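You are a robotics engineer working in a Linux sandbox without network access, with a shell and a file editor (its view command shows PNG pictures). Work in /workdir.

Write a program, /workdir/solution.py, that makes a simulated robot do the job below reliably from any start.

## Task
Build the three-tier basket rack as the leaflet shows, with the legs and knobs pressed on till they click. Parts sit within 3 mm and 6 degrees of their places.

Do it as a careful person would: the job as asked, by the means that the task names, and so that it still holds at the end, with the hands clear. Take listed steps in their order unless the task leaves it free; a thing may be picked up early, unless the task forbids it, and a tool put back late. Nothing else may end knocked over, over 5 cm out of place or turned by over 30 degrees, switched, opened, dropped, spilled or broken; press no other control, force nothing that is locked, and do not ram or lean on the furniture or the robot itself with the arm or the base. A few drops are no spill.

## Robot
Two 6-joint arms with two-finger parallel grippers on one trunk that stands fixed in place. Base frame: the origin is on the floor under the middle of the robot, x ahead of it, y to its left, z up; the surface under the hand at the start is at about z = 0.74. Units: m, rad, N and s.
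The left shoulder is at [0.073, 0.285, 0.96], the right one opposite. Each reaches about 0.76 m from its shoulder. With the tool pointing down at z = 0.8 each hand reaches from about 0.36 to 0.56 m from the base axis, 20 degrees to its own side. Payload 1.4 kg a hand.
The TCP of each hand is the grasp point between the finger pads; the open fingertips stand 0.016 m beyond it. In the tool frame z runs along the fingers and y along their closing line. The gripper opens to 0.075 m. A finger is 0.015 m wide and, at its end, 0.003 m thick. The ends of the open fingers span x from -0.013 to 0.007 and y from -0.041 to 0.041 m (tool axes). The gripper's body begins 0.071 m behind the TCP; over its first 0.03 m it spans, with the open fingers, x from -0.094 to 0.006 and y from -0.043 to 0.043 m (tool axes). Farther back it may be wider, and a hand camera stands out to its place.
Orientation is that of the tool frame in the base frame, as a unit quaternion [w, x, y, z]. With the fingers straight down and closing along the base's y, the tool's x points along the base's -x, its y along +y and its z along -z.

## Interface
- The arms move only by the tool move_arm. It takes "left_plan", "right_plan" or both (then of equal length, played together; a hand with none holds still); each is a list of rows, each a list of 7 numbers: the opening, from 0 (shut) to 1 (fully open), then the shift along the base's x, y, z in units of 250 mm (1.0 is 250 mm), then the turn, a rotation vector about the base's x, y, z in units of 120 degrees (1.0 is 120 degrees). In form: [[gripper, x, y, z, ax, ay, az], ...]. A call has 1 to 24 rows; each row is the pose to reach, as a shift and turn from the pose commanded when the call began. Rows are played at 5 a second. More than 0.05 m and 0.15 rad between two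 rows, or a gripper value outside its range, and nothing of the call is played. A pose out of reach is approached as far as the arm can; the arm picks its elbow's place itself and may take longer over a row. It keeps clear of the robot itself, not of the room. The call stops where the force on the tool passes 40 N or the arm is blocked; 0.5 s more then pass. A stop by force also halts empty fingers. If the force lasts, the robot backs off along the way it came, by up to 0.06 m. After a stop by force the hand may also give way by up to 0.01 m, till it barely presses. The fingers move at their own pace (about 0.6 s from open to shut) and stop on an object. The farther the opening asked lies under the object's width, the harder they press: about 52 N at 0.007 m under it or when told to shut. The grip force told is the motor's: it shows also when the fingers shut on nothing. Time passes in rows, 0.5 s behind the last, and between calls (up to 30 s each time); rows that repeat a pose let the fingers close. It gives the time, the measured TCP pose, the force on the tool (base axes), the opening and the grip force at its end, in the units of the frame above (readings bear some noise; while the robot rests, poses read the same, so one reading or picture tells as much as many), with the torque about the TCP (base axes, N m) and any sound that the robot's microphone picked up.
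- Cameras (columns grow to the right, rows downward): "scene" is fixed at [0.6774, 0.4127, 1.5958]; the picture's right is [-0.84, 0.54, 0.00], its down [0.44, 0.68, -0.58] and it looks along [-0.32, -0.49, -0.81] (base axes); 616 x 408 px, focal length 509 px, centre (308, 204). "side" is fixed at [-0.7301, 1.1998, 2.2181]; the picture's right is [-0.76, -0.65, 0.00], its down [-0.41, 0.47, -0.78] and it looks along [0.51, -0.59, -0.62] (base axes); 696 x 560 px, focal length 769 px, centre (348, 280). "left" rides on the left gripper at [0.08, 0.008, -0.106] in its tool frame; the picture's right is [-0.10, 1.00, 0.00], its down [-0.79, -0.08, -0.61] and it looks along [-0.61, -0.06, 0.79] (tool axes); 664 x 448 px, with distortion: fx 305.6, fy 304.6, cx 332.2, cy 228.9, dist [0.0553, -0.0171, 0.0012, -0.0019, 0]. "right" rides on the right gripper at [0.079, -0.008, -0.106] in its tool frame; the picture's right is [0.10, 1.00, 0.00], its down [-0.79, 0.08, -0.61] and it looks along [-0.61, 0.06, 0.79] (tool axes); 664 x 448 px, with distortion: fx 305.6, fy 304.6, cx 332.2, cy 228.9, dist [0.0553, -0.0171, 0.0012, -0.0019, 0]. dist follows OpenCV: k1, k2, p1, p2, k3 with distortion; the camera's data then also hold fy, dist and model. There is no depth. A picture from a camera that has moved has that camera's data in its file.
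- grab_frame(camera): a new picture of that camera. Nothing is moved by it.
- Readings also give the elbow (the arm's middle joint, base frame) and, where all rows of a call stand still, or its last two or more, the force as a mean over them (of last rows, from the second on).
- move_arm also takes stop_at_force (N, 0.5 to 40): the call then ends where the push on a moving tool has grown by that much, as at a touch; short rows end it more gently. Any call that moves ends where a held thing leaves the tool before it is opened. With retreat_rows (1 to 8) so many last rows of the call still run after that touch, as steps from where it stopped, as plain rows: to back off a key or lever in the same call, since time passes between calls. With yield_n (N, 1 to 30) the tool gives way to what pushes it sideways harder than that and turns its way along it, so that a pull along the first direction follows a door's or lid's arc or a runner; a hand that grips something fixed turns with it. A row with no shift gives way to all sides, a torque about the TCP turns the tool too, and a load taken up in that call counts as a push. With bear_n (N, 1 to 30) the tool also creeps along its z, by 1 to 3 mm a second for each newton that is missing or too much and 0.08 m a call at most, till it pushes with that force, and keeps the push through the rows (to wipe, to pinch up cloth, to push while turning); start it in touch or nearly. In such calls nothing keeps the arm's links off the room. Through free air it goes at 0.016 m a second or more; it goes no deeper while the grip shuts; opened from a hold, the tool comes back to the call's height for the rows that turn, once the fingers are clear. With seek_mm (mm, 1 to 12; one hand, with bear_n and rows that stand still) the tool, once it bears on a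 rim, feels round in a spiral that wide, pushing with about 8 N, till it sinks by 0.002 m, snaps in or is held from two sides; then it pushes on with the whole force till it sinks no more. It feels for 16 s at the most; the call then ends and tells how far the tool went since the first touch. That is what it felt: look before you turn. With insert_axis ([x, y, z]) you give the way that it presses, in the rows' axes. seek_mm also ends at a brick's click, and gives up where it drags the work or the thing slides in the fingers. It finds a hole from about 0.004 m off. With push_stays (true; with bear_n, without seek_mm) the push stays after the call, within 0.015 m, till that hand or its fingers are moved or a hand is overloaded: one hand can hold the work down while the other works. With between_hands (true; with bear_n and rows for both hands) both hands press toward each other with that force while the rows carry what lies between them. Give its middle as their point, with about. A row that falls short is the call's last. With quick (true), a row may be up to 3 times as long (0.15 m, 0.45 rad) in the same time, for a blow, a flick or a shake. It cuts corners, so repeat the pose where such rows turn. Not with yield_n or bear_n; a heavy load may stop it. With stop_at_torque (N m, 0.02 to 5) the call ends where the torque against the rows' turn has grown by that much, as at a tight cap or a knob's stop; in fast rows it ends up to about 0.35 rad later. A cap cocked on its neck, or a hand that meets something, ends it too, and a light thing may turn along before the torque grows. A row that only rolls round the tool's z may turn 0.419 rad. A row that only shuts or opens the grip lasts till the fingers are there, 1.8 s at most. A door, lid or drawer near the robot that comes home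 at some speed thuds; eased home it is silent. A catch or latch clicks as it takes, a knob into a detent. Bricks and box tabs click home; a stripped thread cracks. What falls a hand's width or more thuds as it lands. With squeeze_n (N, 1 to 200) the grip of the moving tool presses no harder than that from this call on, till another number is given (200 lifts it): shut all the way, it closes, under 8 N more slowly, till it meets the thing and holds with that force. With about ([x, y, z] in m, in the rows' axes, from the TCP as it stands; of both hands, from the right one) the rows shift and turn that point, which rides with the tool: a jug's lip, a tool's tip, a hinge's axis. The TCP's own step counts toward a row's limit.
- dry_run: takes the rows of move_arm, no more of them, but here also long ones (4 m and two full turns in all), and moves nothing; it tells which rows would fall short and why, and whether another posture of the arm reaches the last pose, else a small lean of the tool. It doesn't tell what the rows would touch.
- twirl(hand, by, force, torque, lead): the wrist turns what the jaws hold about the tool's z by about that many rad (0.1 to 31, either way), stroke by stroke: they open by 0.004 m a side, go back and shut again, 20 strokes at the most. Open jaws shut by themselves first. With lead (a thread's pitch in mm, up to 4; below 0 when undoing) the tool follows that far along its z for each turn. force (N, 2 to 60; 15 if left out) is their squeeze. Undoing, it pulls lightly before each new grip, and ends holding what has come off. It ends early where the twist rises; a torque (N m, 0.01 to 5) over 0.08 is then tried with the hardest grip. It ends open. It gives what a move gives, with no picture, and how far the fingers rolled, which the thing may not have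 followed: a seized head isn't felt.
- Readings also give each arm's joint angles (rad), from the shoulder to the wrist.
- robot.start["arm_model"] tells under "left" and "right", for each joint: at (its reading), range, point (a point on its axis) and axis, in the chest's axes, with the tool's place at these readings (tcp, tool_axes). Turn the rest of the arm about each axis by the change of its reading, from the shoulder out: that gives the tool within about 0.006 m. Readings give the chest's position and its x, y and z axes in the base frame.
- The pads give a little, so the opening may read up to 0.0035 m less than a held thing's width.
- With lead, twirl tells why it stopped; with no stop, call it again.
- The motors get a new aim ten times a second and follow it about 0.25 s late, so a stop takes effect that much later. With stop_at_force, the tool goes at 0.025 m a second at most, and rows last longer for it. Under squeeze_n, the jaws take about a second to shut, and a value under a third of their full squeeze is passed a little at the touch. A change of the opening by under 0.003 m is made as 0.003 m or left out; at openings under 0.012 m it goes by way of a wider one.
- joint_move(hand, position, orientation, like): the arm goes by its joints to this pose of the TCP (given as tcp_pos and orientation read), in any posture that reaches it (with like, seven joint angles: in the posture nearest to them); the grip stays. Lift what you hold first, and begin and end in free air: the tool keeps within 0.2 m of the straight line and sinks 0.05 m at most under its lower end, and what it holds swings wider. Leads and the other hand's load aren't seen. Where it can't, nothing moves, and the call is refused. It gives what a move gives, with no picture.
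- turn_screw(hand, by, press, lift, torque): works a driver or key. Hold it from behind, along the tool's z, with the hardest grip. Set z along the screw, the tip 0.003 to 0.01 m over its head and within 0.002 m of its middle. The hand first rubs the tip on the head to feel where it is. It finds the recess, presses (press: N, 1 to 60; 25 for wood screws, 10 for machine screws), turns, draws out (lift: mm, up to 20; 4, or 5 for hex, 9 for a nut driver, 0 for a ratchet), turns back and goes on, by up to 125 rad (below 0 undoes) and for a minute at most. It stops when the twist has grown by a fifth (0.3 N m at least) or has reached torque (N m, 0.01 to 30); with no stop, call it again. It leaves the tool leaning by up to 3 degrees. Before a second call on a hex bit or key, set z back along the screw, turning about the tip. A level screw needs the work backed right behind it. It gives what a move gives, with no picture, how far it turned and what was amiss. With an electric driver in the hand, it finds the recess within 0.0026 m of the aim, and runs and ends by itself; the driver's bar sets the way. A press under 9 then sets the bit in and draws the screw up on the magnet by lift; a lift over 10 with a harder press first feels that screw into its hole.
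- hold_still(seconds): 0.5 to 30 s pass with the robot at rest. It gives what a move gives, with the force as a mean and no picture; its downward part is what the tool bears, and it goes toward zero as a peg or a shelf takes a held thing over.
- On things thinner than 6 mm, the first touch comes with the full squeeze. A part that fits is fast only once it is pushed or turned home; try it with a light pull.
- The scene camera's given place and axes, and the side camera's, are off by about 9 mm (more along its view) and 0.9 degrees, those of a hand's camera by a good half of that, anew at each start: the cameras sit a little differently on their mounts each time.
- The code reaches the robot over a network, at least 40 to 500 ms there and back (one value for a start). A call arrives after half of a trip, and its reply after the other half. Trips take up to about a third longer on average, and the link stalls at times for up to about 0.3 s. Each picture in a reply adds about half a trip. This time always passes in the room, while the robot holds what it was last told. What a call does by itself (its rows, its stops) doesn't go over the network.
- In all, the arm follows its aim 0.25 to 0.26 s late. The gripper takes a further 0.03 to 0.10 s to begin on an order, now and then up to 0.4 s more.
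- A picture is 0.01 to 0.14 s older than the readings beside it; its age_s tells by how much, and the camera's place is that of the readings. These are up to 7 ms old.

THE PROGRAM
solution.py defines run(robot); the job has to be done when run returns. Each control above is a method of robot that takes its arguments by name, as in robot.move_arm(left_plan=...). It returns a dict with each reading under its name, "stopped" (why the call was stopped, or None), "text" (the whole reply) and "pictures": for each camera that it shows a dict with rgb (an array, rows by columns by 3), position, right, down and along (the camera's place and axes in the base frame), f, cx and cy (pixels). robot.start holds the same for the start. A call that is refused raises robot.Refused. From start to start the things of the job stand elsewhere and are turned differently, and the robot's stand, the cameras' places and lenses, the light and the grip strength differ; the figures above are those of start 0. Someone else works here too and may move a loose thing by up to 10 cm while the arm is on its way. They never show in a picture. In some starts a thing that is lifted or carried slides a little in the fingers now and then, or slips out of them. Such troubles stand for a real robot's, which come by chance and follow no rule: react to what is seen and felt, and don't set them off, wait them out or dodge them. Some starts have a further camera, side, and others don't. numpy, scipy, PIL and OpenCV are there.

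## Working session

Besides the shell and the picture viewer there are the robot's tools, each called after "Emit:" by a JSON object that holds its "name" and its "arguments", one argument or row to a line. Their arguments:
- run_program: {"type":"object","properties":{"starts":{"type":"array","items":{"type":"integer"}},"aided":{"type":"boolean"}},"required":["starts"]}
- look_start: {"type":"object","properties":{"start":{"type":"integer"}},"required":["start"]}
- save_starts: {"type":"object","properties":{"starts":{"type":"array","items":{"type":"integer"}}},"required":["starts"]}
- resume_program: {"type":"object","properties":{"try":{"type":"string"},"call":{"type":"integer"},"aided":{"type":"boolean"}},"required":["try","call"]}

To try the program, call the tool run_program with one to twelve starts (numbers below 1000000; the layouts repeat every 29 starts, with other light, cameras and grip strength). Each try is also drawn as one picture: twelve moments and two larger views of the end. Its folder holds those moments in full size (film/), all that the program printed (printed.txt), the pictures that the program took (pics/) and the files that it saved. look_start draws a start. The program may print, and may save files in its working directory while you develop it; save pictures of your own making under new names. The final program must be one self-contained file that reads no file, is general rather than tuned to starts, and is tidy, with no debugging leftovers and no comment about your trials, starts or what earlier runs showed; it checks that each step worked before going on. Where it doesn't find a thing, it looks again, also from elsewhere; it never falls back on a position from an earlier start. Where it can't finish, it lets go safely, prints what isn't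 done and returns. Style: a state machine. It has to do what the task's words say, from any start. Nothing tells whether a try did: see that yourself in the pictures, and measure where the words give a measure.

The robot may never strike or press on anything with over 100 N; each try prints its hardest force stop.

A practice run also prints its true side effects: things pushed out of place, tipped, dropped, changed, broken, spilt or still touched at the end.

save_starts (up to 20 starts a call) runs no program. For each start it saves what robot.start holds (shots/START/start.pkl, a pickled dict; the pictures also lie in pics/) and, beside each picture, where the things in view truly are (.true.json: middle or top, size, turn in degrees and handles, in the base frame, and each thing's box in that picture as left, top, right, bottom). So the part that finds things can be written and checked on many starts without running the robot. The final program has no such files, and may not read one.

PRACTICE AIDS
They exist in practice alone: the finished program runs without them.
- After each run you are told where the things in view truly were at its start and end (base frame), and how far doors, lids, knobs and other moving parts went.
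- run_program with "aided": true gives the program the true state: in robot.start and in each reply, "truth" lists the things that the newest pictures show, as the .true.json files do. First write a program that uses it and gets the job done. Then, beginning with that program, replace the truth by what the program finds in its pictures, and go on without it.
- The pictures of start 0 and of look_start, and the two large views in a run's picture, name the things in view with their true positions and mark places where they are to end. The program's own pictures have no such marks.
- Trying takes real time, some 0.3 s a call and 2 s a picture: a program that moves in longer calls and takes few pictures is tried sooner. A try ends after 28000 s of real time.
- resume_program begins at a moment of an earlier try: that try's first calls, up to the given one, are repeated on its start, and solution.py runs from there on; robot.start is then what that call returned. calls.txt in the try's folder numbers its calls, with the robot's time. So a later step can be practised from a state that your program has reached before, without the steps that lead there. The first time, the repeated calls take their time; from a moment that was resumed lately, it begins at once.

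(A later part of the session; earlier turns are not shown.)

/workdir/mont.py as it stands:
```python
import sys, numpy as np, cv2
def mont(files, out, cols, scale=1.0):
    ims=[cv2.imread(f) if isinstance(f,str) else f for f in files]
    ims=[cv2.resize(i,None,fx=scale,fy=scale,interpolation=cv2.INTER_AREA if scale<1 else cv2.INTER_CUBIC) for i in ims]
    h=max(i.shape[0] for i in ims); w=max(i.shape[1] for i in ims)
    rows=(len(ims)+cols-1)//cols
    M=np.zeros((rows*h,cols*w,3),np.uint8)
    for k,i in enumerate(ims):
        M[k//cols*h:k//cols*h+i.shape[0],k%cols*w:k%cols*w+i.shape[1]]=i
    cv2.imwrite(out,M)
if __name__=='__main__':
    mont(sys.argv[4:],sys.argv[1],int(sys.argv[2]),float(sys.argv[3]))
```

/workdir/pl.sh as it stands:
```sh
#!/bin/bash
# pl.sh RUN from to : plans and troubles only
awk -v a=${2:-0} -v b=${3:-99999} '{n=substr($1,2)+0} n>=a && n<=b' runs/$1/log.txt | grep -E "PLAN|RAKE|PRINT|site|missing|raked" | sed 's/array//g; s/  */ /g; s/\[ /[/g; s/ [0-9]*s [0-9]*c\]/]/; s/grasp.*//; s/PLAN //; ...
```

Emit:
{"name": "run_program", "arguments": {
  "starts": [181,182,183,184,185,186,187,188,189,190,191,192]
}}

```text
start 181: the program ran to its end; ended at 1795 s after 794 calls; force stops 0; side effects: none; picture: runs/033_start181/film.png
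truly, at the start (base frame, m): rack basket middle [0.495, -0.077, 0.767], turned -92.0 degrees; basket divider middle [0.275, -0.368, 0.771], turned -97.0 degrees; rack basket middle [0.635, 0.245, 0.767], turned -18.0 degrees; basket divider middle [0.311, -0.373, 0.771], turned -97.0 degrees; rack basket middle [0.576, -0.34, 0.767], turned -68.0 degrees; basket divider middle [0.347, -0.377, 0.771], turned -97.0 degrees; cutlery cup middle [0.495, 0.074, 0.762], turned -172.0 degrees; cutlery cup middle [0.347, -0.114, 0.762], turned -106.0 degrees; rack leg middle [0.268, 0.226, 0.75], turned 138.0 degrees; rack leg middle [0.312, 0.325, 0.75], turned 6.0 degrees; rack leg middle [0.323, 0.104, 0.75], turned 103.0 degrees; rack leg middle [0.609, 0.001, 0.75], turned 12.0 degrees; rack leg middle [0.276, 0.038, 0.75], turned -87.0 degrees; rack leg middle [0.437, 0.163, 0.75], turned 87.0 degrees; rack leg middle [0.34, 0.216, 0.75], turned 70.0 degrees; rack leg middle [0.438, 0.336, 0.75], turned 69.0 degrees
truly, at the end (base frame, m): rack basket middle [0.441, -0.071, 0.767], turned -84.0 degrees; basket divider middle [0.441, -0.071, 0.973], turned 6.0 degrees; rack basket middle [0.441, -0.071, 0.869], turned -84.0 degrees; basket divider middle [0.44, -0.071, 0.769], turned 6.0 degrees; rack basket middle [0.441, -0.071, 0.971], turned -84.0 degrees; basket divider middle [0.441, -0.071, 0.871], turned 6.0 degrees; cutlery cup middle [0.428, 0.038, 0.966], turned -174.0 degrees; cutlery cup middle [0.452, -0.179, 0.966], turned 6.0 degrees; rack leg middle [0.372, 0.012, 0.92], turned 35.0 degrees; rack leg middle [0.391, -0.167, 0.818], turned 127.0 degrees; rack leg middle [0.491, 0.025, 0.92], turned 163.0 degrees; rack leg middle [0.51, -0.154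, 0.92], turned -95.0 degrees; rack leg middle [0.372, 0.012, 0.818], turned 124.0 degrees; rack leg middle [0.51, -0.154, 0.818], turned 136.0 degrees; rack leg middle [0.491, 0.025, 0.818], turned 147.0 degrees; rack leg middle [0.391, -0.167, 0.92], turned 113.0 degrees
there is no room to grip the knob that way
the leg can't be made out where it was
the right arm was stopped: stopped in row 11 (right hand): the arm was blocked; the commanded pose is now the measured one
the right arm was stopped: stopped in row 12 (right hand): the arm was blocked; the commanded pose is now the measured one
the right arm was stopped: stopped in row 12 (right hand): the arm was blocked; the commanded pose is now the measured one
there is no room to grip the knob that way
the fingers didn't get the leg
something lies under the knob
the leg in the fingers can't be made out
the fingers didn't get the cup
there is no room to grip the cup that way
The rack is built.
calls 794 sim 1794.8 cpu 278 real 3155

start 182: the program ran to its end; ended at 1665 s after 653 calls; force stops 0; side effects: none; picture: runs/033_start182/film.png
truly, at the start (base frame, m): rack basket middle [0.519, -0.078, 0.767], turned 89.0 degrees; basket divider middle [0.391, -0.469, 0.771], turned -100.0 degrees; rack basket middle [0.636, 0.155, 0.767], turned -85.0 degrees; basket divider middle [0.426, -0.475, 0.771], turned -100.0 degrees; rack basket middle [0.731, -0.453, 0.767], turned 88.0 degrees; basket divider middle [0.462, -0.482, 0.771], turned -100.0 degrees; cutlery cup middle [0.679, -0.125, 0.762], turned -6.0 degrees; cutlery cup middle [0.389, -0.156, 0.762], turned -90.0 degrees; rack leg middle [0.435, 0.294, 0.75], turned -137.0 degrees; rack leg middle [0.473, 0.15,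 0.75], turned 77.0 degrees; rack leg middle [0.366, -0.004, 0.75], turned -170.0 degrees; rack leg middle [0.467, -0.316, 0.75], turned -74.0 degrees; rack leg middle [0.695, 0.014, 0.75], turned -143.0 degrees; rack leg middle [0.367, 0.108, 0.75], turned 52.0 degrees; rack leg middle [0.408, -0.083, 0.75], turned -103.0 degrees; rack leg middle [0.495, 0.226, 0.75], turned 179.0 degrees
truly, at the end (base frame, m): rack basket middle [0.456, -0.012, 0.767], turned 89.0 degrees; basket divider middle [0.456, -0.012, 0.769], turned -1.0 degrees; rack basket middle [0.455, -0.012, 0.869], turned -91.0 degrees; basket divider middle [0.456, -0.012, 0.871], turned -1.0 degrees; rack basket middle [0.455, -0.013, 0.971], turned -91.0 degrees; basket divider middle [0.456, -0.013, 0.973], turned -1.0 degrees; cutlery cup middle [0.451, -0.122, 0.966], turned -1.0 degrees; cutlery cup middle [0.457, 0.097, 0.966], turned 179.0 degrees; rack leg middle [0.517, 0.076, 0.92], turned -52.0 degrees; rack leg middle [0.513, -0.104, 0.818], turned 118.0 degrees; rack leg middle [0.398, 0.079, 0.818], turned -143.0 degrees; rack leg middle [0.397, 0.079, 0.92], turned -32.0 degrees; rack leg middle [0.513, -0.104, 0.92], turned -82.0 degrees; rack leg middle [0.518, 0.076, 0.818], turned 147.0 degrees; rack leg middle [0.393, -0.101, 0.818], turned -170.0 degrees; rack leg middle [0.393, -0.101, 0.92], turned -62.0 degrees
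the leg can't be made out where it was
there is no room to grip the leg that way
the divider can't be made out in its holder
the divider can't be made out in its holder
the divider can't be made out in its holder
The rack is built.
calls 653 sim 1665.2 cpu 218 real 2687

start 183: the program ran to its end; ended at 1433 s after 611 calls; force stops 0; side effects: none; picture: runs/033_start183/film.png
truly, at the start (base frame, m): rack basket middle [0.606, -0.154, 0.767], turned -179.0 degrees; basket divider middle [0.347, -0.332, 0.771], turned -92.0 degrees; rack basket middle [0.576, 0.146, 0.767], turned -103.0 degrees; basket divider middle [0.383, -0.333, 0.771], turned -92.0 degrees; rack basket middle [0.613, -0.397, 0.767], turned 121.0 degrees; basket divider middle [0.419, -0.335, 0.771], turned -92.0 degrees; cutlery cup middle [0.416, 0.056, 0.762], turned -170.0 degrees; cutlery cup middle [0.337, -0.046, 0.762], turned -146.0 degrees; rack leg middle [0.342, 0.435, 0.75], turned -169.0 degrees; rack leg middle [0.418, 0.129, 0.75], turned 171.0 degrees; rack leg middle [0.343, 0.194, 0.75], turned 34.0 degrees; rack leg middle [0.297, -0.105, 0.75], turned 141.0 degrees; rack leg middle [0.411, 0.298, 0.75], turned -49.0 degrees; rack leg middle [0.322, 0.328, 0.75], turned 18.0 degrees; rack leg middle [0.649, -0.028, 0.75], turned 174.0 degrees; rack leg middle [0.427, -0.037, 0.75], turned -178.0 degrees
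truly, at the end (base frame, m): rack basket middle [0.448, -0.065, 0.767], turned 78.0 degrees; basket divider middle [0.448, -0.064, 0.769], turned -12.0 degrees; rack basket middle [0.448, -0.064, 0.869], turned -102.0 degrees; basket divider middle [0.448, -0.064, 0.871], turned -12.0 degrees; rack basket middle [0.448, -0.064, 0.971], turned -102.0 degrees; basket divider middle [0.449, -0.064, 0.973], turned 168.0 degrees; cutlery cup middle [0.468, 0.043, 0.966], turned 168.0 degrees; cutlery cup middle [0.425, -0.171, 0.966], turned -12.0 degrees; rack leg middle [0.489, -0.165, 0.92], turned -67.0 degrees; rack leg middle [0.371, -0.141, 0.92], turned 118.0 degrees; rack leg middle [0.525, 0.012, 0.818], turned 149.0 degrees; rack leg middle [0.489, -0.165, 0.818], turned 110.0 degrees; rack leg middle [0.525, 0.012, 0.92], turned 143.0 degrees; rack leg middle [0.371, -0.141, 0.818], turned 128.0 degrees; rack leg middle [0.407, 0.036, 0.92], turned 34.0 degrees; rack leg middle [0.408, 0.036, 0.818], turned 151.0 degrees
there is no room to grip the leg that way
The rack is built.
calls 611 sim 1433.1 cpu 152 real 2345

start 184: the program ran to its end; ended at 1249 s after 573 calls; force stops 0; side effects: none; picture: runs/033_start184/film.png
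truly, at the start (base frame, m): rack basket middle [0.527, -0.052, 0.767], turned -89.0 degrees; basket divider middle [0.342, -0.374, 0.771], turned -96.0 degrees; rack basket middle [0.48, 0.409, 0.767], turned 93.0 degrees; basket divider middle [0.378, -0.378, 0.771], turned -96.0 degrees; rack basket middle [0.644, -0.328, 0.767], turned 86.0 degrees; basket divider middle [0.414, -0.382, 0.771], turned -96.0 degrees; cutlery cup middle [0.327, 0.001, 0.762], turned -122.0 degrees; cutlery cup middle [0.67, 0.1, 0.762], turned -99.0 degrees; rack leg middle [0.342, 0.339, 0.75], turned -144.0 degrees; rack leg middle [0.331, 0.156, 0.75], turned 5.0 degrees; rack leg middle [0.43, -0.23, 0.75], turned -67.0 degrees; rack leg middle [0.47, 0.089, 0.75], turned -130.0 degrees; rack leg middle [0.547, 0.114, 0.75], turned -140.0 degrees; rack leg middle [0.369, 0.417, 0.75], turned -91.0 degrees; rack leg middle [0.416, 0.241, 0.75], turned -112.0 degrees; rack leg middle [0.489, 0.198, 0.75], turned -142.0 degrees
truly, at the end (base frame, m): rack basket middle [0.446, -0.033, 0.767], turned -91.0 degrees; basket divider middle [0.446, -0.033, 0.769], turned -1.0 degrees; rack basket middle [0.445, -0.033, 0.869], turned 89.0 degrees; basket divider middle [0.446, -0.033, 0.871], turned -1.0 degrees; rack basket middle [0.445, -0.032, 0.971], turned 89.0 degrees; basket divider middle [0.444, -0.032, 0.973], turned -1.0 degrees; cutlery cup middle [0.443, -0.142, 0.966], turned -1.0 degrees; cutlery cup middle [0.447, 0.077, 0.966], turned 179.0 degrees; rack leg middle [0.504, -0.124, 0.92], turned 139.0 degrees; rack leg middle [0.507, 0.056, 0.818], turned 150.0 degrees; rack leg middle [0.384, -0.122, 0.92], turned 39.0 degrees; rack leg middle [0.387,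 0.058, 0.818], turned -117.0 degrees; rack leg middle [0.504, -0.124, 0.818], turned -72.0 degrees; rack leg middle [0.506, 0.056, 0.92], turned 156.0 degrees; rack leg middle [0.384, -0.122, 0.818], turned 130.0 degrees; rack leg middle [0.387, 0.058, 0.92], turned 141.0 degrees
there is no room to grip the leg that way
The rack is built.
calls 573 sim 1248.9 cpu 184 real 2177

start 185: the program ran to its end; ended at 1415 s after 639 calls; force stops 0; side effects: none; picture: runs/033_start185/film.png
truly, at the start (base frame, m): rack basket middle [0.664, -0.159, 0.767], turned 7.0 degrees; basket divider middle [0.432, -0.435, 0.771], turned -99.0 degrees; rack basket middle [0.665, 0.178, 0.767], turned -93.0 degrees; basket divider middle [0.468, -0.441, 0.771], turned -99.0 degrees; rack basket middle [0.66, -0.409, 0.767], turned -106.0 degrees; basket divider middle [0.503, -0.447, 0.771], turned -99.0 degrees; cutlery cup middle [0.445, -0.018, 0.762], turned 91.0 degrees; cutlery cup middle [0.515, 0.102, 0.762], turned -39.0 degrees; rack leg middle [0.383, 0.072, 0.75], turned -34.0 degrees; rack leg middle [0.418, 0.163, 0.75], turned 152.0 degrees; rack leg middle [0.536, -0.028, 0.75], turned -163.0 degrees; rack leg middle [0.47, -0.145, 0.75], turned -24.0 degrees; rack leg middle [0.695, 0.016, 0.75], turned 149.0 degrees; rack leg middle [0.375, 0.226, 0.75], turned -167.0 degrees; rack leg middle [0.521, 0.184, 0.75], turned 22.0 degrees; rack leg middle [0.505, -0.214, 0.75], turned 34.0 degrees
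truly, at the end (base frame, m): rack basket middle [0.416, -0.006, 0.767], turned 89.0 degrees; basket divider middle [0.417, -0.006, 0.769], turned -1.0 degrees; rack basket middle [0.416, -0.007, 0.869], turned -91.0 degrees; basket divider middle [0.416, -0.007, 0.871], turned -1.0 degrees; rack basket middle [0.416, -0.007, 0.971], turned -91.0 degrees; basket divider middle [0.416, -0.007, 0.973], turned -1.0 degrees; cutlery cup middle [0.414, -0.116, 0.966], turned -1.0 degrees; cutlery cup middle [0.419, 0.102, 0.966], turned 179.0 degrees; rack leg middle [0.357, 0.084, 0.818], turned 123.0 degrees; rack leg middle [0.355, -0.096, 0.92], turned -162.0 degrees; rack leg middle [0.477, 0.082, 0.92], turned -140.0 degrees; rack leg middle [0.477, 0.083, 0.818], turned -109.0 degrees; rack leg middle [0.355, -0.096, 0.818], turned 4.0 degrees; rack leg middle [0.475, -0.097, 0.818], turned 120.0 degrees; rack leg middle [0.475, -0.098, 0.92], turned 150.0 degrees; rack leg middle [0.357, 0.084, 0.92], turned 133.0 degrees
something lies under the cup
The rack is built.
calls 639 sim 1414.8 cpu 177 real 2359

start 186: the program ran to its end; ended at 1311 s after 589 calls; force stops 0; side effects: none; picture: runs/033_start186/film.png
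truly, at the start (base frame, m): rack basket middle [0.516, -0.242, 0.767], turned 3.0 degrees; basket divider middle [0.314, -0.46, 0.771], turned -90.0 degrees; rack basket middle [0.523, 0.096, 0.767], turned -101.0 degrees; basket divider middle [0.35, -0.46, 0.771], turned -90.0 degrees; rack basket middle [0.549, -0.47, 0.767], turned -3.0 degrees; basket divider middle [0.386, -0.46, 0.771], turned -90.0 degrees; cutlery cup middle [0.363, 0.038, 0.762], turned 112.0 degrees; cutlery cup middle [0.338, -0.197, 0.762], turned 162.0 degrees; rack leg middle [0.259, -0.106, 0.75], turned -109.0 degrees; rack leg middle [0.495, 0.306, 0.75], turned 73.0 degrees; rack leg middle [0.586, -0.089, 0.75], turned -126.0 degrees; rack leg middle [0.347, -0.096, 0.75], turned -42.0 degrees; rack leg middle [0.327, -0.035, 0.75], turned -164.0 degrees; rack leg middle [0.364, 0.286, 0.75], turned -136.0 degrees; rack leg middle [0.351, 0.188, 0.75], turned -150.0 degrees; rack leg middle [0.423, 0.266, 0.75], turned 86.0 degrees
truly, at the end (base frame, m): rack basket middle [0.461, -0.111, 0.767], turned 81.0 degrees; basket divider middle [0.462, -0.111, 0.769], turned -9.0 degrees; rack basket middle [0.462, -0.111, 0.869], turned -99.0 degrees; basket divider middle [0.461, -0.111, 0.871], turned -9.0 degrees; rack basket middle [0.462, -0.111, 0.971], turned 81.0 degrees; basket divider middle [0.462, -0.111, 0.973], turned -9.0 degrees; cutlery cup middle [0.445, -0.219, 0.966], turned -9.0 degrees; cutlery cup middle [0.478, -0.003, 0.966], turned 171.0 degrees; rack leg middle [0.507, -0.209, 0.92], turned 11.0 degrees; rack leg middle [0.416, -0.013, 0.92], turned 59.0 degrees; rack leg middle [0.507, -0.209, 0.818], turned -157.0 degrees; rack leg middle [0.388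, -0.19, 0.92], turned 110.0 degrees; rack leg middle [0.535, -0.032, 0.92], turned 139.0 degrees; rack leg middle [0.388, -0.191, 0.818], turned 118.0 degrees; rack leg middle [0.416, -0.013, 0.818], turned -53.0 degrees; rack leg middle [0.535, -0.032, 0.818], turned 140.0 degrees
the fingers didn't get the leg
there is no room to grip the leg that way
there is no room to grip the leg that way
the fingers didn't get the leg
The rack is built.
calls 589 sim 1310.5 cpu 211 real 2326

start 187: the program ran to its end; ended at 1680 s after 641 calls; force stops 0; side effects: none; picture: runs/033_start187/film.png
truly, at the start (base frame, m): rack basket middle [0.511, -0.173, 0.767], turned -97.0 degrees; basket divider middle [0.383, -0.478, 0.771], turned -82.0 degrees; rack basket middle [0.631, 0.151, 0.767], turned -93.0 degrees; basket divider middle [0.419, -0.473, 0.771], turned -82.0 degrees; rack basket middle [0.578, -0.49, 0.767], turned 93.0 degrees; basket divider middle [0.454, -0.469, 0.771], turned -82.0 degrees; cutlery cup middle [0.665, -0.116, 0.762], turned 72.0 degrees; cutlery cup middle [0.348, -0.19, 0.762], turned 89.0 degrees; rack leg middle [0.33, -0.069, 0.75], turned 163.0 degrees; rack leg middle [0.338, 0.051, 0.75], turned -110.0 degrees; rack leg middle [0.5, 0.168, 0.75], turned 75.0 degrees; rack leg middle [0.434, 0.091, 0.75], turned -113.0 degrees; rack leg middle [0.444, -0.007, 0.75], turned -98.0 degrees; rack leg middle [0.376, -0.078, 0.75], turned 31.0 degrees; rack leg middle [0.429, 0.266, 0.75], turned -105.0 degrees; rack leg middle [0.368, 0.186, 0.75], turned -111.0 degrees
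truly, at the end (base frame, m): rack basket middle [0.444, -0.079, 0.767], turned -80.0 degrees; basket divider middle [0.444, -0.079, 0.769], turned 10.0 degrees; rack basket middle [0.443, -0.08, 0.869], turned -80.0 degrees; basket divider middle [0.444, -0.08, 0.871], turned 10.0 degrees; rack basket middle [0.443, -0.08, 0.971], turned 100.0 degrees; basket divider middle [0.444, -0.079, 0.973], turned 10.0 degrees; cutlery cup middle [0.461, -0.188, 0.966], turned 10.0 degrees; cutlery cup middle [0.423, 0.028, 0.966], turned -170.0 degrees; rack leg middle [0.519, -0.157, 0.818], turned 97.0 degrees; rack leg middle [0.4, -0.179, 0.92], turned 112.0 degrees; rack leg middle [0.487, 0.02, 0.92], turned 151.0 degrees; rack leg middle [0.518, -0.158, 0.92], turned 114.0 degrees; rack leg middle [0.369, -0.001, 0.92], turned -152.0 degrees; rack leg middle [0.369, -0.001, 0.818], turned -128.0 degrees; rack leg middle [0.4, -0.178, 0.818], turned 131.0 degrees; rack leg middle [0.487, 0.02, 0.818], turned 150.0 degrees
the leg can't be made out where it was
there is no room to grip the knob that way
the leg in the fingers can't be made out
the leg in the fingers can't be made out
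the leg in the fingers can't be made out
The rack is built.
calls 641 sim 1679.5 cpu 229 real 2725

start 188: the program ran to its end; ended at 1665 s after 616 calls; force stops 0; side effects: none; picture: runs/033_start188/film.png
truly, at the start (base frame, m): rack basket middle [0.56, -0.2, 0.767], turned -90.0 degrees; basket divider middle [0.409, -0.544, 0.771], turned -87.0 degrees; rack basket middle [0.619, 0.193, 0.767], turned -95.0 degrees; basket divider middle [0.445, -0.542, 0.771], turned -87.0 degrees; rack basket middle [0.706, -0.472, 0.767], turned -91.0 degrees; basket divider middle [0.481, -0.54, 0.771], turned -87.0 degrees; cutlery cup middle [0.619, -0.017, 0.762], turned -174.0 degrees; cutlery cup middle [0.4, -0.343, 0.762], turned 92.0 degrees; rack leg middle [0.427, 0.106, 0.75], turned 0.0 degrees; rack leg middle [0.421, -0.046, 0.75], turned 19.0 degrees; rack leg middle [0.374, 0.044, 0.75], turned 92.0 degrees; rack leg middle [0.523, 0.041, 0.75], turned 32.0 degrees; rack leg middle [0.421, -0.188, 0.75], turned 2.0 degrees; rack leg middle [0.497, 0.234, 0.75], turned -86.0 degrees; rack leg middle [0.441, 0.034, 0.75], turned 18.0 degrees; rack leg middle [0.708, -0.213, 0.75], turned 37.0 degrees
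truly, at the end (base frame, m): rack basket middle [0.423, -0.022, 0.767], turned -92.0 degrees; basket divider middle [0.422, -0.022, 0.769], turned -2.0 degrees; rack basket middle [0.422, -0.023, 0.869], turned -92.0 degrees; basket divider middle [0.423, -0.023, 0.871], turned -2.0 degrees; rack basket middle [0.422, -0.023, 0.971], turned -92.0 degrees; basket divider middle [0.422, -0.023, 0.973], turned -2.0 degrees; cutlery cup middle [0.424, 0.086, 0.966], turned 178.0 degrees; cutlery cup middle [0.42, -0.132, 0.966], turned -2.0 degrees; rack leg middle [0.485, 0.066, 0.818], turned 114.0 degrees; rack leg middle [0.365, 0.069, 0.818], turned -143.0 degrees; rack leg middle [0.485, 0.066, 0.92], turned -94.0 degrees; rack leg middle [0.36, -0.111, 0.818], turned 118.0 degrees; rack leg middle [0.365, 0.069, 0.92], turned -125.0 degrees; rack leg middle [0.36, -0.111, 0.92], turned -60.0 degrees; rack leg middle [0.48, -0.114, 0.818], turned -170.0 degrees; rack leg middle [0.48, -0.114, 0.92], turned -117.0 degrees
there is no room to grip the leg that way
the basket has slid in the fingers
The rack is built.
calls 616 sim 1665.0 cpu 190 real 2774

start 189: the program ran to its end; ended at 1277 s after 547 calls; force stops 0; side effects: none; picture: runs/033_start189/film.png
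truly, at the start (base frame, m): rack basket middle [0.528, -0.235, 0.767], turned 130.0 degrees; basket divider middle [0.334, -0.452, 0.771], turned -94.0 degrees; rack basket middle [0.649, 0.125, 0.767], turned 11.0 degrees; basket divider middle [0.37, -0.454, 0.771], turned -94.0 degrees; rack basket middle [0.644, -0.552, 0.767], turned -107.0 degrees; basket divider middle [0.405, -0.457, 0.771], turned -94.0 degrees; cutlery cup middle [0.374, -0.044, 0.762], turned 118.0 degrees; cutlery cup middle [0.357, -0.187, 0.762], turned -78.0 degrees; rack leg middle [0.409, 0.2, 0.75], turned -24.0 degrees; rack leg middle [0.387, 0.044, 0.75], turned 8.0 degrees; rack leg middle [0.533, -0.059, 0.75], turned -52.0 degrees; rack leg middle [0.469, -0.002, 0.75], turned 175.0 degrees; rack leg middle [0.473, 0.1, 0.75], turned 52.0 degrees; rack leg middle [0.301, 0.04, 0.75], turned -96.0 degrees; rack leg middle [0.501, 0.256, 0.75], turned -174.0 degrees; rack leg middle [0.6, -0.007, 0.75], turned -15.0 degrees
truly, at the end (base frame, m): rack basket middle [0.465, -0.075, 0.767], turned 99.0 degrees; basket divider middle [0.465, -0.075, 0.769], turned 9.0 degrees; rack basket middle [0.465, -0.075, 0.869], turned -82.0 degrees; basket divider middle [0.464, -0.075, 0.871], turned 8.0 degrees; rack basket middle [0.464, -0.075, 0.971], turned -82.0 degrees; basket divider middle [0.465, -0.075, 0.973], turned 8.0 degrees; cutlery cup middle [0.449, 0.033, 0.966], turned -172.0 degrees; cutlery cup middle [0.481, -0.183, 0.966], turned 8.0 degrees; rack leg middle [0.392, 0.005, 0.818], turned 126.0 degrees; rack leg middle [0.51, 0.023, 0.818], turned -121.0 degrees; rack leg middle [0.419, -0.173, 0.818], turned 156.0 degrees; rack leg middle [0.538, -0.155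, 0.818], turned -141.0 degrees; rack leg middle [0.511, 0.023, 0.92], turned 149.0 degrees; rack leg middle [0.392, 0.005, 0.92], turned 137.0 degrees; rack leg middle [0.418, -0.173, 0.92], turned 17.0 degrees; rack leg middle [0.537, -0.155, 0.92], turned -117.0 degrees
the cup can't be made out where it was
The rack is built.
calls 547 sim 1276.5 cpu 164 real 2163

start 190: the program ran to its end; ended at 1449 s after 641 calls; force stops 11, the hardest at 40 N; side effects: none; picture: runs/033_start190/film.png
truly, at the start (base frame, m): rack basket middle [0.506, -0.058, 0.767], turned -173.0 degrees; basket divider middle [0.38, -0.446, 0.771], turned -116.0 degrees; rack basket middle [0.679, 0.209, 0.767], turned 76.0 degrees; basket divider middle [0.413, -0.462, 0.771], turned -116.0 degrees; rack basket middle [0.598, -0.449, 0.767], turned -93.0 degrees; basket divider middle [0.445, -0.477, 0.771], turned -116.0 degrees; cutlery cup middle [0.436, -0.235, 0.762], turned 136.0 degrees; cutlery cup middle [0.675, -0.01, 0.762], turned -131.0 degrees; rack leg middle [0.332, -0.007, 0.75], turned -11.0 degrees; rack leg middle [0.355, 0.106, 0.75], turned -113.0 degrees; rack leg middle [0.462, 0.168, 0.75], turned -2.0 degrees; rack leg middle [0.469, 0.302, 0.75], turned -164.0 degrees; rack leg middle [0.488, 0.064, 0.75], turned 63.0 degrees; rack leg middle [0.378, 0.245, 0.75], turned 112.0 degrees; rack leg middle [0.351, 0.398, 0.75], turned 97.0 degrees; rack leg middle [0.566, 0.055, 0.75], turned -7.0 degrees
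truly, at the end (base frame, m): rack basket middle [0.471, -0.009, 0.767], turned 91.0 degrees; basket divider middle [0.471, -0.009, 0.769], turned -179.0 degrees; rack basket middle [0.47, -0.01, 0.869], turned 92.0 degrees; basket divider middle [0.47, -0.01, 0.973], turned -178.0 degrees; rack basket middle [0.47, -0.01, 0.971], turned -88.0 degrees; basket divider middle [0.471, -0.009, 0.871], turned -178.0 degrees; cutlery cup middle [0.474, -0.119, 0.966], turned 2.0 degrees; cutlery cup middle [0.466, 0.099, 0.966], turned -178.0 degrees; rack leg middle [0.413, -0.101, 0.818], turned 122.0 degrees; rack leg middle [0.528, 0.082, 0.818], turned 153.0 degrees; rack leg middle [0.408, 0.079, 0.92], turned 54.0 degrees; rack leg middle [0.533, -0.098, 0.92], turned -70.0 degrees; rack leg middle [0.528, 0.082, 0.92], turned 97.0 degrees; rack leg middle [0.533, -0.098, 0.818], turned 134.0 degrees; rack leg middle [0.413, -0.101, 0.92], turned 121.0 degrees; rack leg middle [0.408, 0.079, 0.818], turned 66.0 degrees
the right arm was stopped: stopped in row 4 (right hand): the force on the tool passed its limit at 40 N (the readings are from after the stop); the commanded pose is now the measured one
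the right arm was stopped: stopped in row 1 (right hand): the force on the tool passed its limit at 40 N (the readings are from after the stop); the commanded pose is now the measured one
there is no room to grip the leg that way
there is no room to grip the basket that way
The rack is built.
calls 641 sim 1449.2 cpu 177 real 2461

start 191: the program ran to its end; ended at 1630 s after 669 calls; force stops 0; side effects: none; picture: runs/033_start191/film.png
truly, at the start (base frame, m): rack basket middle [0.661, -0.063, 0.767], turned 92.0 degrees; basket divider middle [0.44, -0.342, 0.771], turned -103.0 degrees; rack basket middle [0.685, 0.174, 0.767], turned -178.0 degrees; basket divider middle [0.475, -0.35, 0.771], turned -103.0 degrees; rack basket middle [0.752, -0.393, 0.767], turned -129.0 degrees; basket divider middle [0.51, -0.359, 0.771], turned -103.0 degrees; cutlery cup middle [0.53, 0.155, 0.762], turned -58.0 degrees; cutlery cup middle [0.512, -0.217, 0.762], turned 173.0 degrees; rack leg middle [0.464, 0.421, 0.75], turned 114.0 degrees; rack leg middle [0.577, 0.308, 0.75], turned 27.0 degrees; rack leg middle [0.4, 0.177, 0.75], turned 75.0 degrees; rack leg middle [0.482, 0.28, 0.75], turned 135.0 degrees; rack leg middle [0.46, -0.035, 0.75], turned 159.0 degrees; rack leg middle [0.441, 0.353, 0.75], turned -178.0 degrees; rack leg middle [0.656, 0.357, 0.75], turned -91.0 degrees; rack leg middle [0.482, -0.127, 0.75], turned -52.0 degrees
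truly, at the end (base frame, m): rack basket middle [0.458, -0.036, 0.767], turned 90.0 degrees; basket divider middle [0.458, -0.036, 0.769], turned 180.0 degrees; rack basket middle [0.458, -0.036, 0.869], turned 90.0 degrees; basket divider middle [0.458, -0.036, 0.871], turned 180.0 degrees; rack basket middle [0.458, -0.036, 0.971], turned -90.0 degrees; basket divider middle [0.458, -0.036, 0.973], turned 180.0 degrees; cutlery cup middle [0.459, 0.073, 0.966], turned 180.0 degrees; cutlery cup middle [0.457, -0.145, 0.966], turned 0.0 degrees; rack leg middle [0.518, 0.054, 0.818], turned 150.0 degrees; rack leg middle [0.398, 0.054, 0.92], turned -120.0 degrees; rack leg middle [0.518, 0.054, 0.92], turned -53.0 degrees; rack leg middle [0.398, 0.054, 0.818], turned -43.0 degrees; rack leg middle [0.518, -0.126, 0.818], turned 123.0 degrees; rack leg middle [0.398, -0.126, 0.818], turned 120.0 degrees; rack leg middle [0.397, -0.126, 0.92], turned 96.0 degrees; rack leg middle [0.517, -0.126, 0.92], turned -168.0 degrees
the right arm was stopped: stopped in row 12 (right hand): the arm was blocked; the commanded pose is now the measured one
the leg has slid in the fingers
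The rack is built.
calls 669 sim 1629.5 cpu 148 real 2670

start 192: the program ran to its end; ended at 1452 s after 648 calls; force stops 0; side effects: none; picture: runs/033_start192/film.png
truly, at the start (base frame, m): rack basket middle [0.51, -0.1, 0.767], turned -90.0 degrees; basket divider middle [0.35, -0.392, 0.771], turned -104.0 degrees; rack basket middle [0.627, 0.252, 0.767], turned -64.0 degrees; basket divider middle [0.385, -0.401, 0.771], turned -104.0 degrees; rack basket middle [0.596, -0.426, 0.767], turned -103.0 degrees; basket divider middle [0.42, -0.409, 0.771], turned -104.0 degrees; cutlery cup middle [0.398, -0.008, 0.762], turned 81.0 degrees; cutlery cup middle [0.393, -0.205, 0.762], turned -88.0 degrees; rack leg middle [0.337, -0.033, 0.75], turned -97.0 degrees; rack leg middle [0.368, 0.266, 0.75], turned -30.0 degrees; rack leg middle [0.451, 0.096, 0.75], turned 175.0 degrees; rack leg middle [0.554, 0.04, 0.75], turned 7.0 degrees; rack leg middle [0.373, 0.17, 0.75], turned -138.0 degrees; rack leg middle [0.677, 0.043, 0.75], turned 173.0 degrees; rack leg middle [0.657, -0.101, 0.75], turned -17.0 degrees; rack leg middle [0.677, -0.029, 0.75], turned -23.0 degrees
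truly, at the end (base frame, m): rack basket middle [0.47, -0.038, 0.767], turned -89.0 degrees; basket divider middle [0.47, -0.038, 0.769], turned 0.0 degrees; rack basket middle [0.469, -0.038, 0.869], turned -90.0 degrees; basket divider middle [0.47, -0.038, 0.871], turned 1.0 degrees; rack basket middle [0.47, -0.038, 0.971], turned -90.0 degrees; basket divider middle [0.469, -0.038, 0.973], turned 1.0 degrees; cutlery cup middle [0.471, -0.147, 0.966], turned 0.0 degrees; cutlery cup middle [0.467, 0.071, 0.966], turned -180.0 degrees; rack leg middle [0.41, -0.128, 0.92], turned 118.0 degrees; rack leg middle [0.529, 0.053, 0.818], turned 149.0 degrees; rack leg middle [0.531, -0.127, 0.818], turned -66.0 degrees; rack leg middle [0.53, -0.127, 0.92], turned 144.0 degrees; rack leg middle [0.411, -0.128, 0.818], turned 130.0 degrees; rack leg middle [0.409, 0.052, 0.92], turned 150.0 degrees; rack leg middle [0.409, 0.052, 0.818], turned -119.0 degrees; rack leg middle [0.529, 0.053, 0.92], turned -108.0 degrees
the leg can't be made out where it was
the basket has slid in the fingers
The rack is built.
calls 648 sim 1452.5 cpu 232 real 2530
```

```bash
cd /workdir && cat dv.py | head -70 && ls runs/033_start181 runs/033_start181/film && ./pl.sh 033_start181 | cut -c1-190
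```

```text
import pickle,glob,time,os,sys
for f in sorted(glob.glob('/workdir/src/[a-w]_*.py'))+['/workdir/src/z_dev.py']: exec(compile(open(f).read(),f,'exec'))
sys.path.insert(0,'/workdir')
from mont import mont
def rundir(r): return sorted(glob.glob(f'/workdir/runs/{r}*'),key=len)[0]
def replies(r):
    out={}
    with open(rundir(r)+'/dev/replies.pk','rb') as f:
        while True:
            try: n,name,kw,rep=pickle.load(f)
            except EOFError: return out
            out[n]=(name,kw,rep)
class Replay:
    def __init__(s,r):
        s.rep=replies(r); s.start=pickle.load(open(rundir(r)+'/dev/start.pk','rb')); s.Refused=Exception
    def __getattr__(s,name):
        def call(**kw):
            if DEV['calls'] not in s.rep: raise SystemExit('replay over')
            n,k,rep=s.rep[DEV['calls']]
            if n!=name or (name=='grab_frame' and k!=kw): raise SystemExit(f'replay diverged at {DEV["calls"]}: {n} vs {name}')
            return dict(rep,pictures={c:dict(p,rgb=cv2.imdecode(p['rgb'],1)) for c,p in rep['pictures'].items()})
        return call
def load(r,call,name='*'):
    os.makedirs('/workdir/tmp/d',exist_ok=True)
    f=sorted(glob.glob(rundir(r)+f'/dev/s{call:04d}_{name}.pk'),key=os.path.getmtime)[0]
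    return restore(f,Recorder(Replay(r)))
def scatter(pts,xr,yr,title='',size=(330,230)):
    im=np.full((size[1],size[0],3),255,np.uint8); P=lambda x,y:(int((x-xr[0])/(xr[1]-xr[0])*size[0]),int((yr[1]-y)/(yr[1]-yr[0])*size[1]))
    for y in np.linspace(*yr,7)[1:-1]: cv2.line(im,P(xr[0],y),P(xr[1],y),(225,225,225),1); cv2.putText(im,f'{y:.3g}',P(xr[0],y),0,.35,(0,0,0),1)
    for x in np.linspace(*xr,5)[1:-1]: cv2.putText(im,f'{x:.2g}',(P(x,0)[0],size[1]-3),0,.35,(0,0,0),1)
    C=dict(r=(0,0,255),b=(255,0,0),g=(0,160,0),y=(0,200,220),k=(0,0,0))
    for x,y,c,m in pts: cv2.drawMarker(im,P(x,y),C[c],cv2.MARKER_DIAMOND if m else cv2.MARKER_TILTED_CROSS,6,1)
    cv2.putText(im,title,(40,12),0,.4,(0,0,0),1); cv2.rectangle(im,(0,0),(size[0]-1,size[1]-1),(0,0,0),1); return im
def pic(r,call,R={}):
    if r not in R: R.clear(); R[r]=replies(r)
    return cv2.imdecode(list(R[r][call][2]['pictures'].values())[0]['rgb'],1)[...,::-1].copy()
def topmap(job,extra=(),k=5):
    W=job.world; h=np.logical_and.accumulate(W.unknown,2).sum(2)
    im=np.full(h.shape+(3,),255,np.uint8); im[W.cleanness<=0]=(200,230,255); im[h>0]=np.stack([200-h*9]*3,-1)[h>0]
    im=cv2.resize(im[::-1,::-1],None,fx=k,fy=k,interpolation=cv2.INTER_NEAREST)
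    P=lambda p:np.stack([(BENCH_HIGH[1]-p[...,1])/CELL*k+k/2,(BENCH_HIGH[0]-p[...,0])/CELL*k+k/2],-1).astype(np.int32)
    C=dict(green=(0,160,0),yellow=(0,200,230),red=(0,0,220),blue=(255,0,0),white=(255,0,255),black=(0,0,0),wood=(40,90,150))
    for b in W.bodies(): cv2.polylines(im,[cv2.convexHull(P(apply(b.world(),b.shape.corners)))],True,C[b.colour],1)
    cv2.polylines(im,[cv2.convexHull(P(apply(job.foreman.site.world(),BASKET.shape.corners)))],True,(255,255,0),1)
    for a in W.arms: cv2.circle(im,tuple(int(v) for v in P(a.foot)),int(.6/CELL*k),(200,200,0),1)
    cv2.line(im,tuple(int(v) for v in P(np.array([W.near,1]))),tuple(int(v) for v in P(np.array([W.near,-1]))),(0,128,0),1)
    for p in extra: cv2.circle(im,tuple(int(v) for v in P(np.asarray(p))),2,(0,0,255),-1)
    return im
import re
def events(pat,runs):
    out=[]
    for d in sorted(glob.glob(f'/workdir/runs/{runs}')):
        for l in open(d+'/log.txt'):
            if re.search(pat,l): out.append((os.path.basename(d),int(l[1:].split()[0]),l.strip()))
    return out
_RC={}
class CachedReplay(Replay):
    def __init__(s,r):
        if r not in _RC: _RC.clear(); _RC[r]=Replay(r)
        s.__dict__.update(_RC[r].__dict__)
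def rerun(r,call,quiet=True):
    """run again the state that was active at this call; returns job, last view, exception"""
    fs=[f for f in sorted(glob.glob(rundir(r)+'/dev/s[0-9]*.pk'),key=lambda f:(os.path.basename(f)[:5],os.path.getmtime(f))) if int(os.path.basename(f)[1:5])<call]
    job,state=restore(fs[-1],Recorder(CachedReplay(r))); views=[]; look=job.rig.look
    def spy(arm):
        v=look(arm); v.fixed=v.world(); views.append(v); return v
    job.rig.look=spy; import io; DEV['log']=io.StringIO() if quiet else None; err=None
    try: state()
    except (Trouble,SystemExit) as e: err=e
    job.text=DEV['log'].getvalue() if quiet else ''; DEV['log']=None
runs/033_start181:
calls.txt
dev
film
film.png
log.txt
pics
printed.txt
solution.py

runs/033_start181/film:
00_0s.png
01_35s.png
02_120s.png
03_182s.png
04_267s.png
05_430s.png
06_595s.png
07_917s.png
08_1078s.png
09_1267s.png
10_1569s.png
11_1795s.png
   searches x3
[30] site [0.47 -0.09] 90.0
[30] black knob r c0.6 at[369 -199 759] tilt9 -> spot r c0.8 at[450 -351 759] tilt9 
[33] PRINT there is no room to grip the knob that way
[33] site [0.47 -0.08] 100.0
[33] green basket r c0.4 at[499 -168 772] tilt9 -> spot r c0.4 at[483 -168 772] tilt9 
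[47] leg r c1.4 at[602 2 757] tilt36 -> spot r c1.3 at[363 153 757] tilt36 
[50] PRINT the leg can't be made out where it was
   searches x2
[55] leg r c2.3 at[595 1 757] tilt36 -> spot r c1.4 at[432 -410 757] tilt36 
[74] divider r c0.4 at[319 -372 784] tilt9 -> SEAT r c0.3 at[469 -75 782] tilt9 
[99] blue cup r c0.3 at[333 -119 768] tilt9 -> spot r c0.6 at[316 -166 768] tilt9 
[114] leg l c0.9 at[354 234 760] tilt27 -> SEAT l c1.2 at[504 31 834] tilt63 
[136] leg l c1.2 at[444 173 759] tilt36 -> SEAT l c1.0 at[539 -147 827] tilt54 
[153] leg l c0.9 at[336 328 760] tilt27 -> SEAT l c1.2 at[421 -168 834] tilt63 
[175] leg l c1.0 at[281 45 760] tilt27 -> SEAT l c1.3 at[386 6 814] tilt63 
[196] yellow basket l c0.6 at[567 280 772] tilt18 -> SEAT l c0.5 at[449 13 873] tilt18 
[222] divider r c0.5 at[353 -377 784] tilt18 -> SEAT r c0.3 at[468 -77 883] tilt18 
[252] black knob l c0.7 at[391 51 762] tilt9 -> spot l c0.5 at[397 130 762] tilt9 
   searches x6
[286] leg r c1.0 at[428 -407 760] tilt27 -> SEAT r c1.5 at[539 -158 905] tilt63 
[304] leg l c0.6 at[287 217 760] tilt0 -> P -> SEAT r c0.4 at[507 25 933] tilt36 
[335] PRINT the right arm was stopped: 
[335] leg r c0.0 at[502 17 947] tilt42 -> SEAT r c1.4 at[512 26 934] tilt43 
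[352] PRINT the right arm was stopped: 
[352] leg r c0.0 at[501 16 944] tilt42 -> SEAT r c2.4 at[511 24 934] tilt44 
[384] PRINT the right arm was stopped: 
[384] leg r c0.0 at[495 9 945] tilt43 -> spot r c0.6 at[428 -335 790] tilt46 
[394] black knob r c1.0 at[365 -187 759] tilt36 -> spot r c0.9 at[462 148 759] tilt36 
[397] PRINT there is no room to grip the knob that way
   searches x8
[418] leg r c1.0 at[335 78 760] tilt9 -> P -> SEAT l c0.3 at[509 23 934] tilt27 
[425] PRINT the fingers didn't get the leg
   searches x8
[447] leg l c0.6 at[328 106 760] tilt9 -> spot l c0.9 at[468 193 760] tilt9 
[463] black knob r c0.8 at[374 -189 762] tilt27 -> spot r c0.8 at[436 -306 762] tilt27 
[476] PRINT something lies under the knob
[476] black knob r c0.0 at[436 -305 776] tilt31 -> spot r c1.4 at[426 -329 758] tilt31 
[483] leg l c1.2 at[481 199 760] tilt27 -> SEAT l c1.2 at[503 27 927] tilt63 
[506] blue cup l c0.7 at[501 83 766] tilt36 -> spot l c0.7 at[433 217 766] tilt36 
[523] leg r c1.0 at[433 -382 760] tilt27 -> SEAT r c1.2 at[374 2 927] tilt63 
[547] leg l c0.7 at[437 312 760] tilt0 -> P -> SEAT r c0.2 at[396 -165 935] tilt18 
[557] PRINT the leg in the fingers can't be made out
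[557] leg l c0.0 at[332 158 857] tilt47 -> P -> SEAT r c0.2 at[396 -165 935] tilt18 
[581] red basket r c0.6 at[614 -429 771] tilt27 -> SEAT r c0.6 at[459 -161 975] tilt27 
[603] divider r c0.8 at[281 -367 783] tilt36 -> SEAT r c0.5 at[447 -69 985] tilt36 
[631] black knob r c0.9 at[388 124 759] tilt36 -> SEAT r c0.8 at[514 -153 1005] tilt36 
[652] black knob r c1.1 at[387 -537 758] tilt45 -> SEAT r c1.0 at[493 21 1003] tilt45 
[673] black knob l c0.7 at[288 -51 760] tilt27 -> SEAT l c0.7 at[378 23 1006] tilt27 
[695] black knob r c0.7 at[422 -322 760] tilt27 -> SEAT r c0.7 at[394 -169 1006] tilt27 
[718] blue cup l c0.7 at[437 215 766] tilt36 -> SEAT l c0.7 at[437 48 970] tilt36 
[725] PRINT the fingers didn't get the cup
[725] blue cup l c1.1 at[315 -162 767] tilt36 -> SEAT l c0.8 at[433 59 971] tilt36 
[729] PRINT there is no room to grip the cup that way
[729] blue cup l c1.7 at[438 216 766] tilt36 -> SEAT l c0.7 at[437 48 970] tilt36 
[756] blue cup r c1.0 at[298 -189 774] tilt9 -> spot r c0.9 at[458 -376 774] tilt9 
[771] blue cup r c0.7 at[437 -384 767] tilt27 -> SEAT r c0.5 at[460 -200 972] tilt27 
[794] PRINT The rack is built.
```

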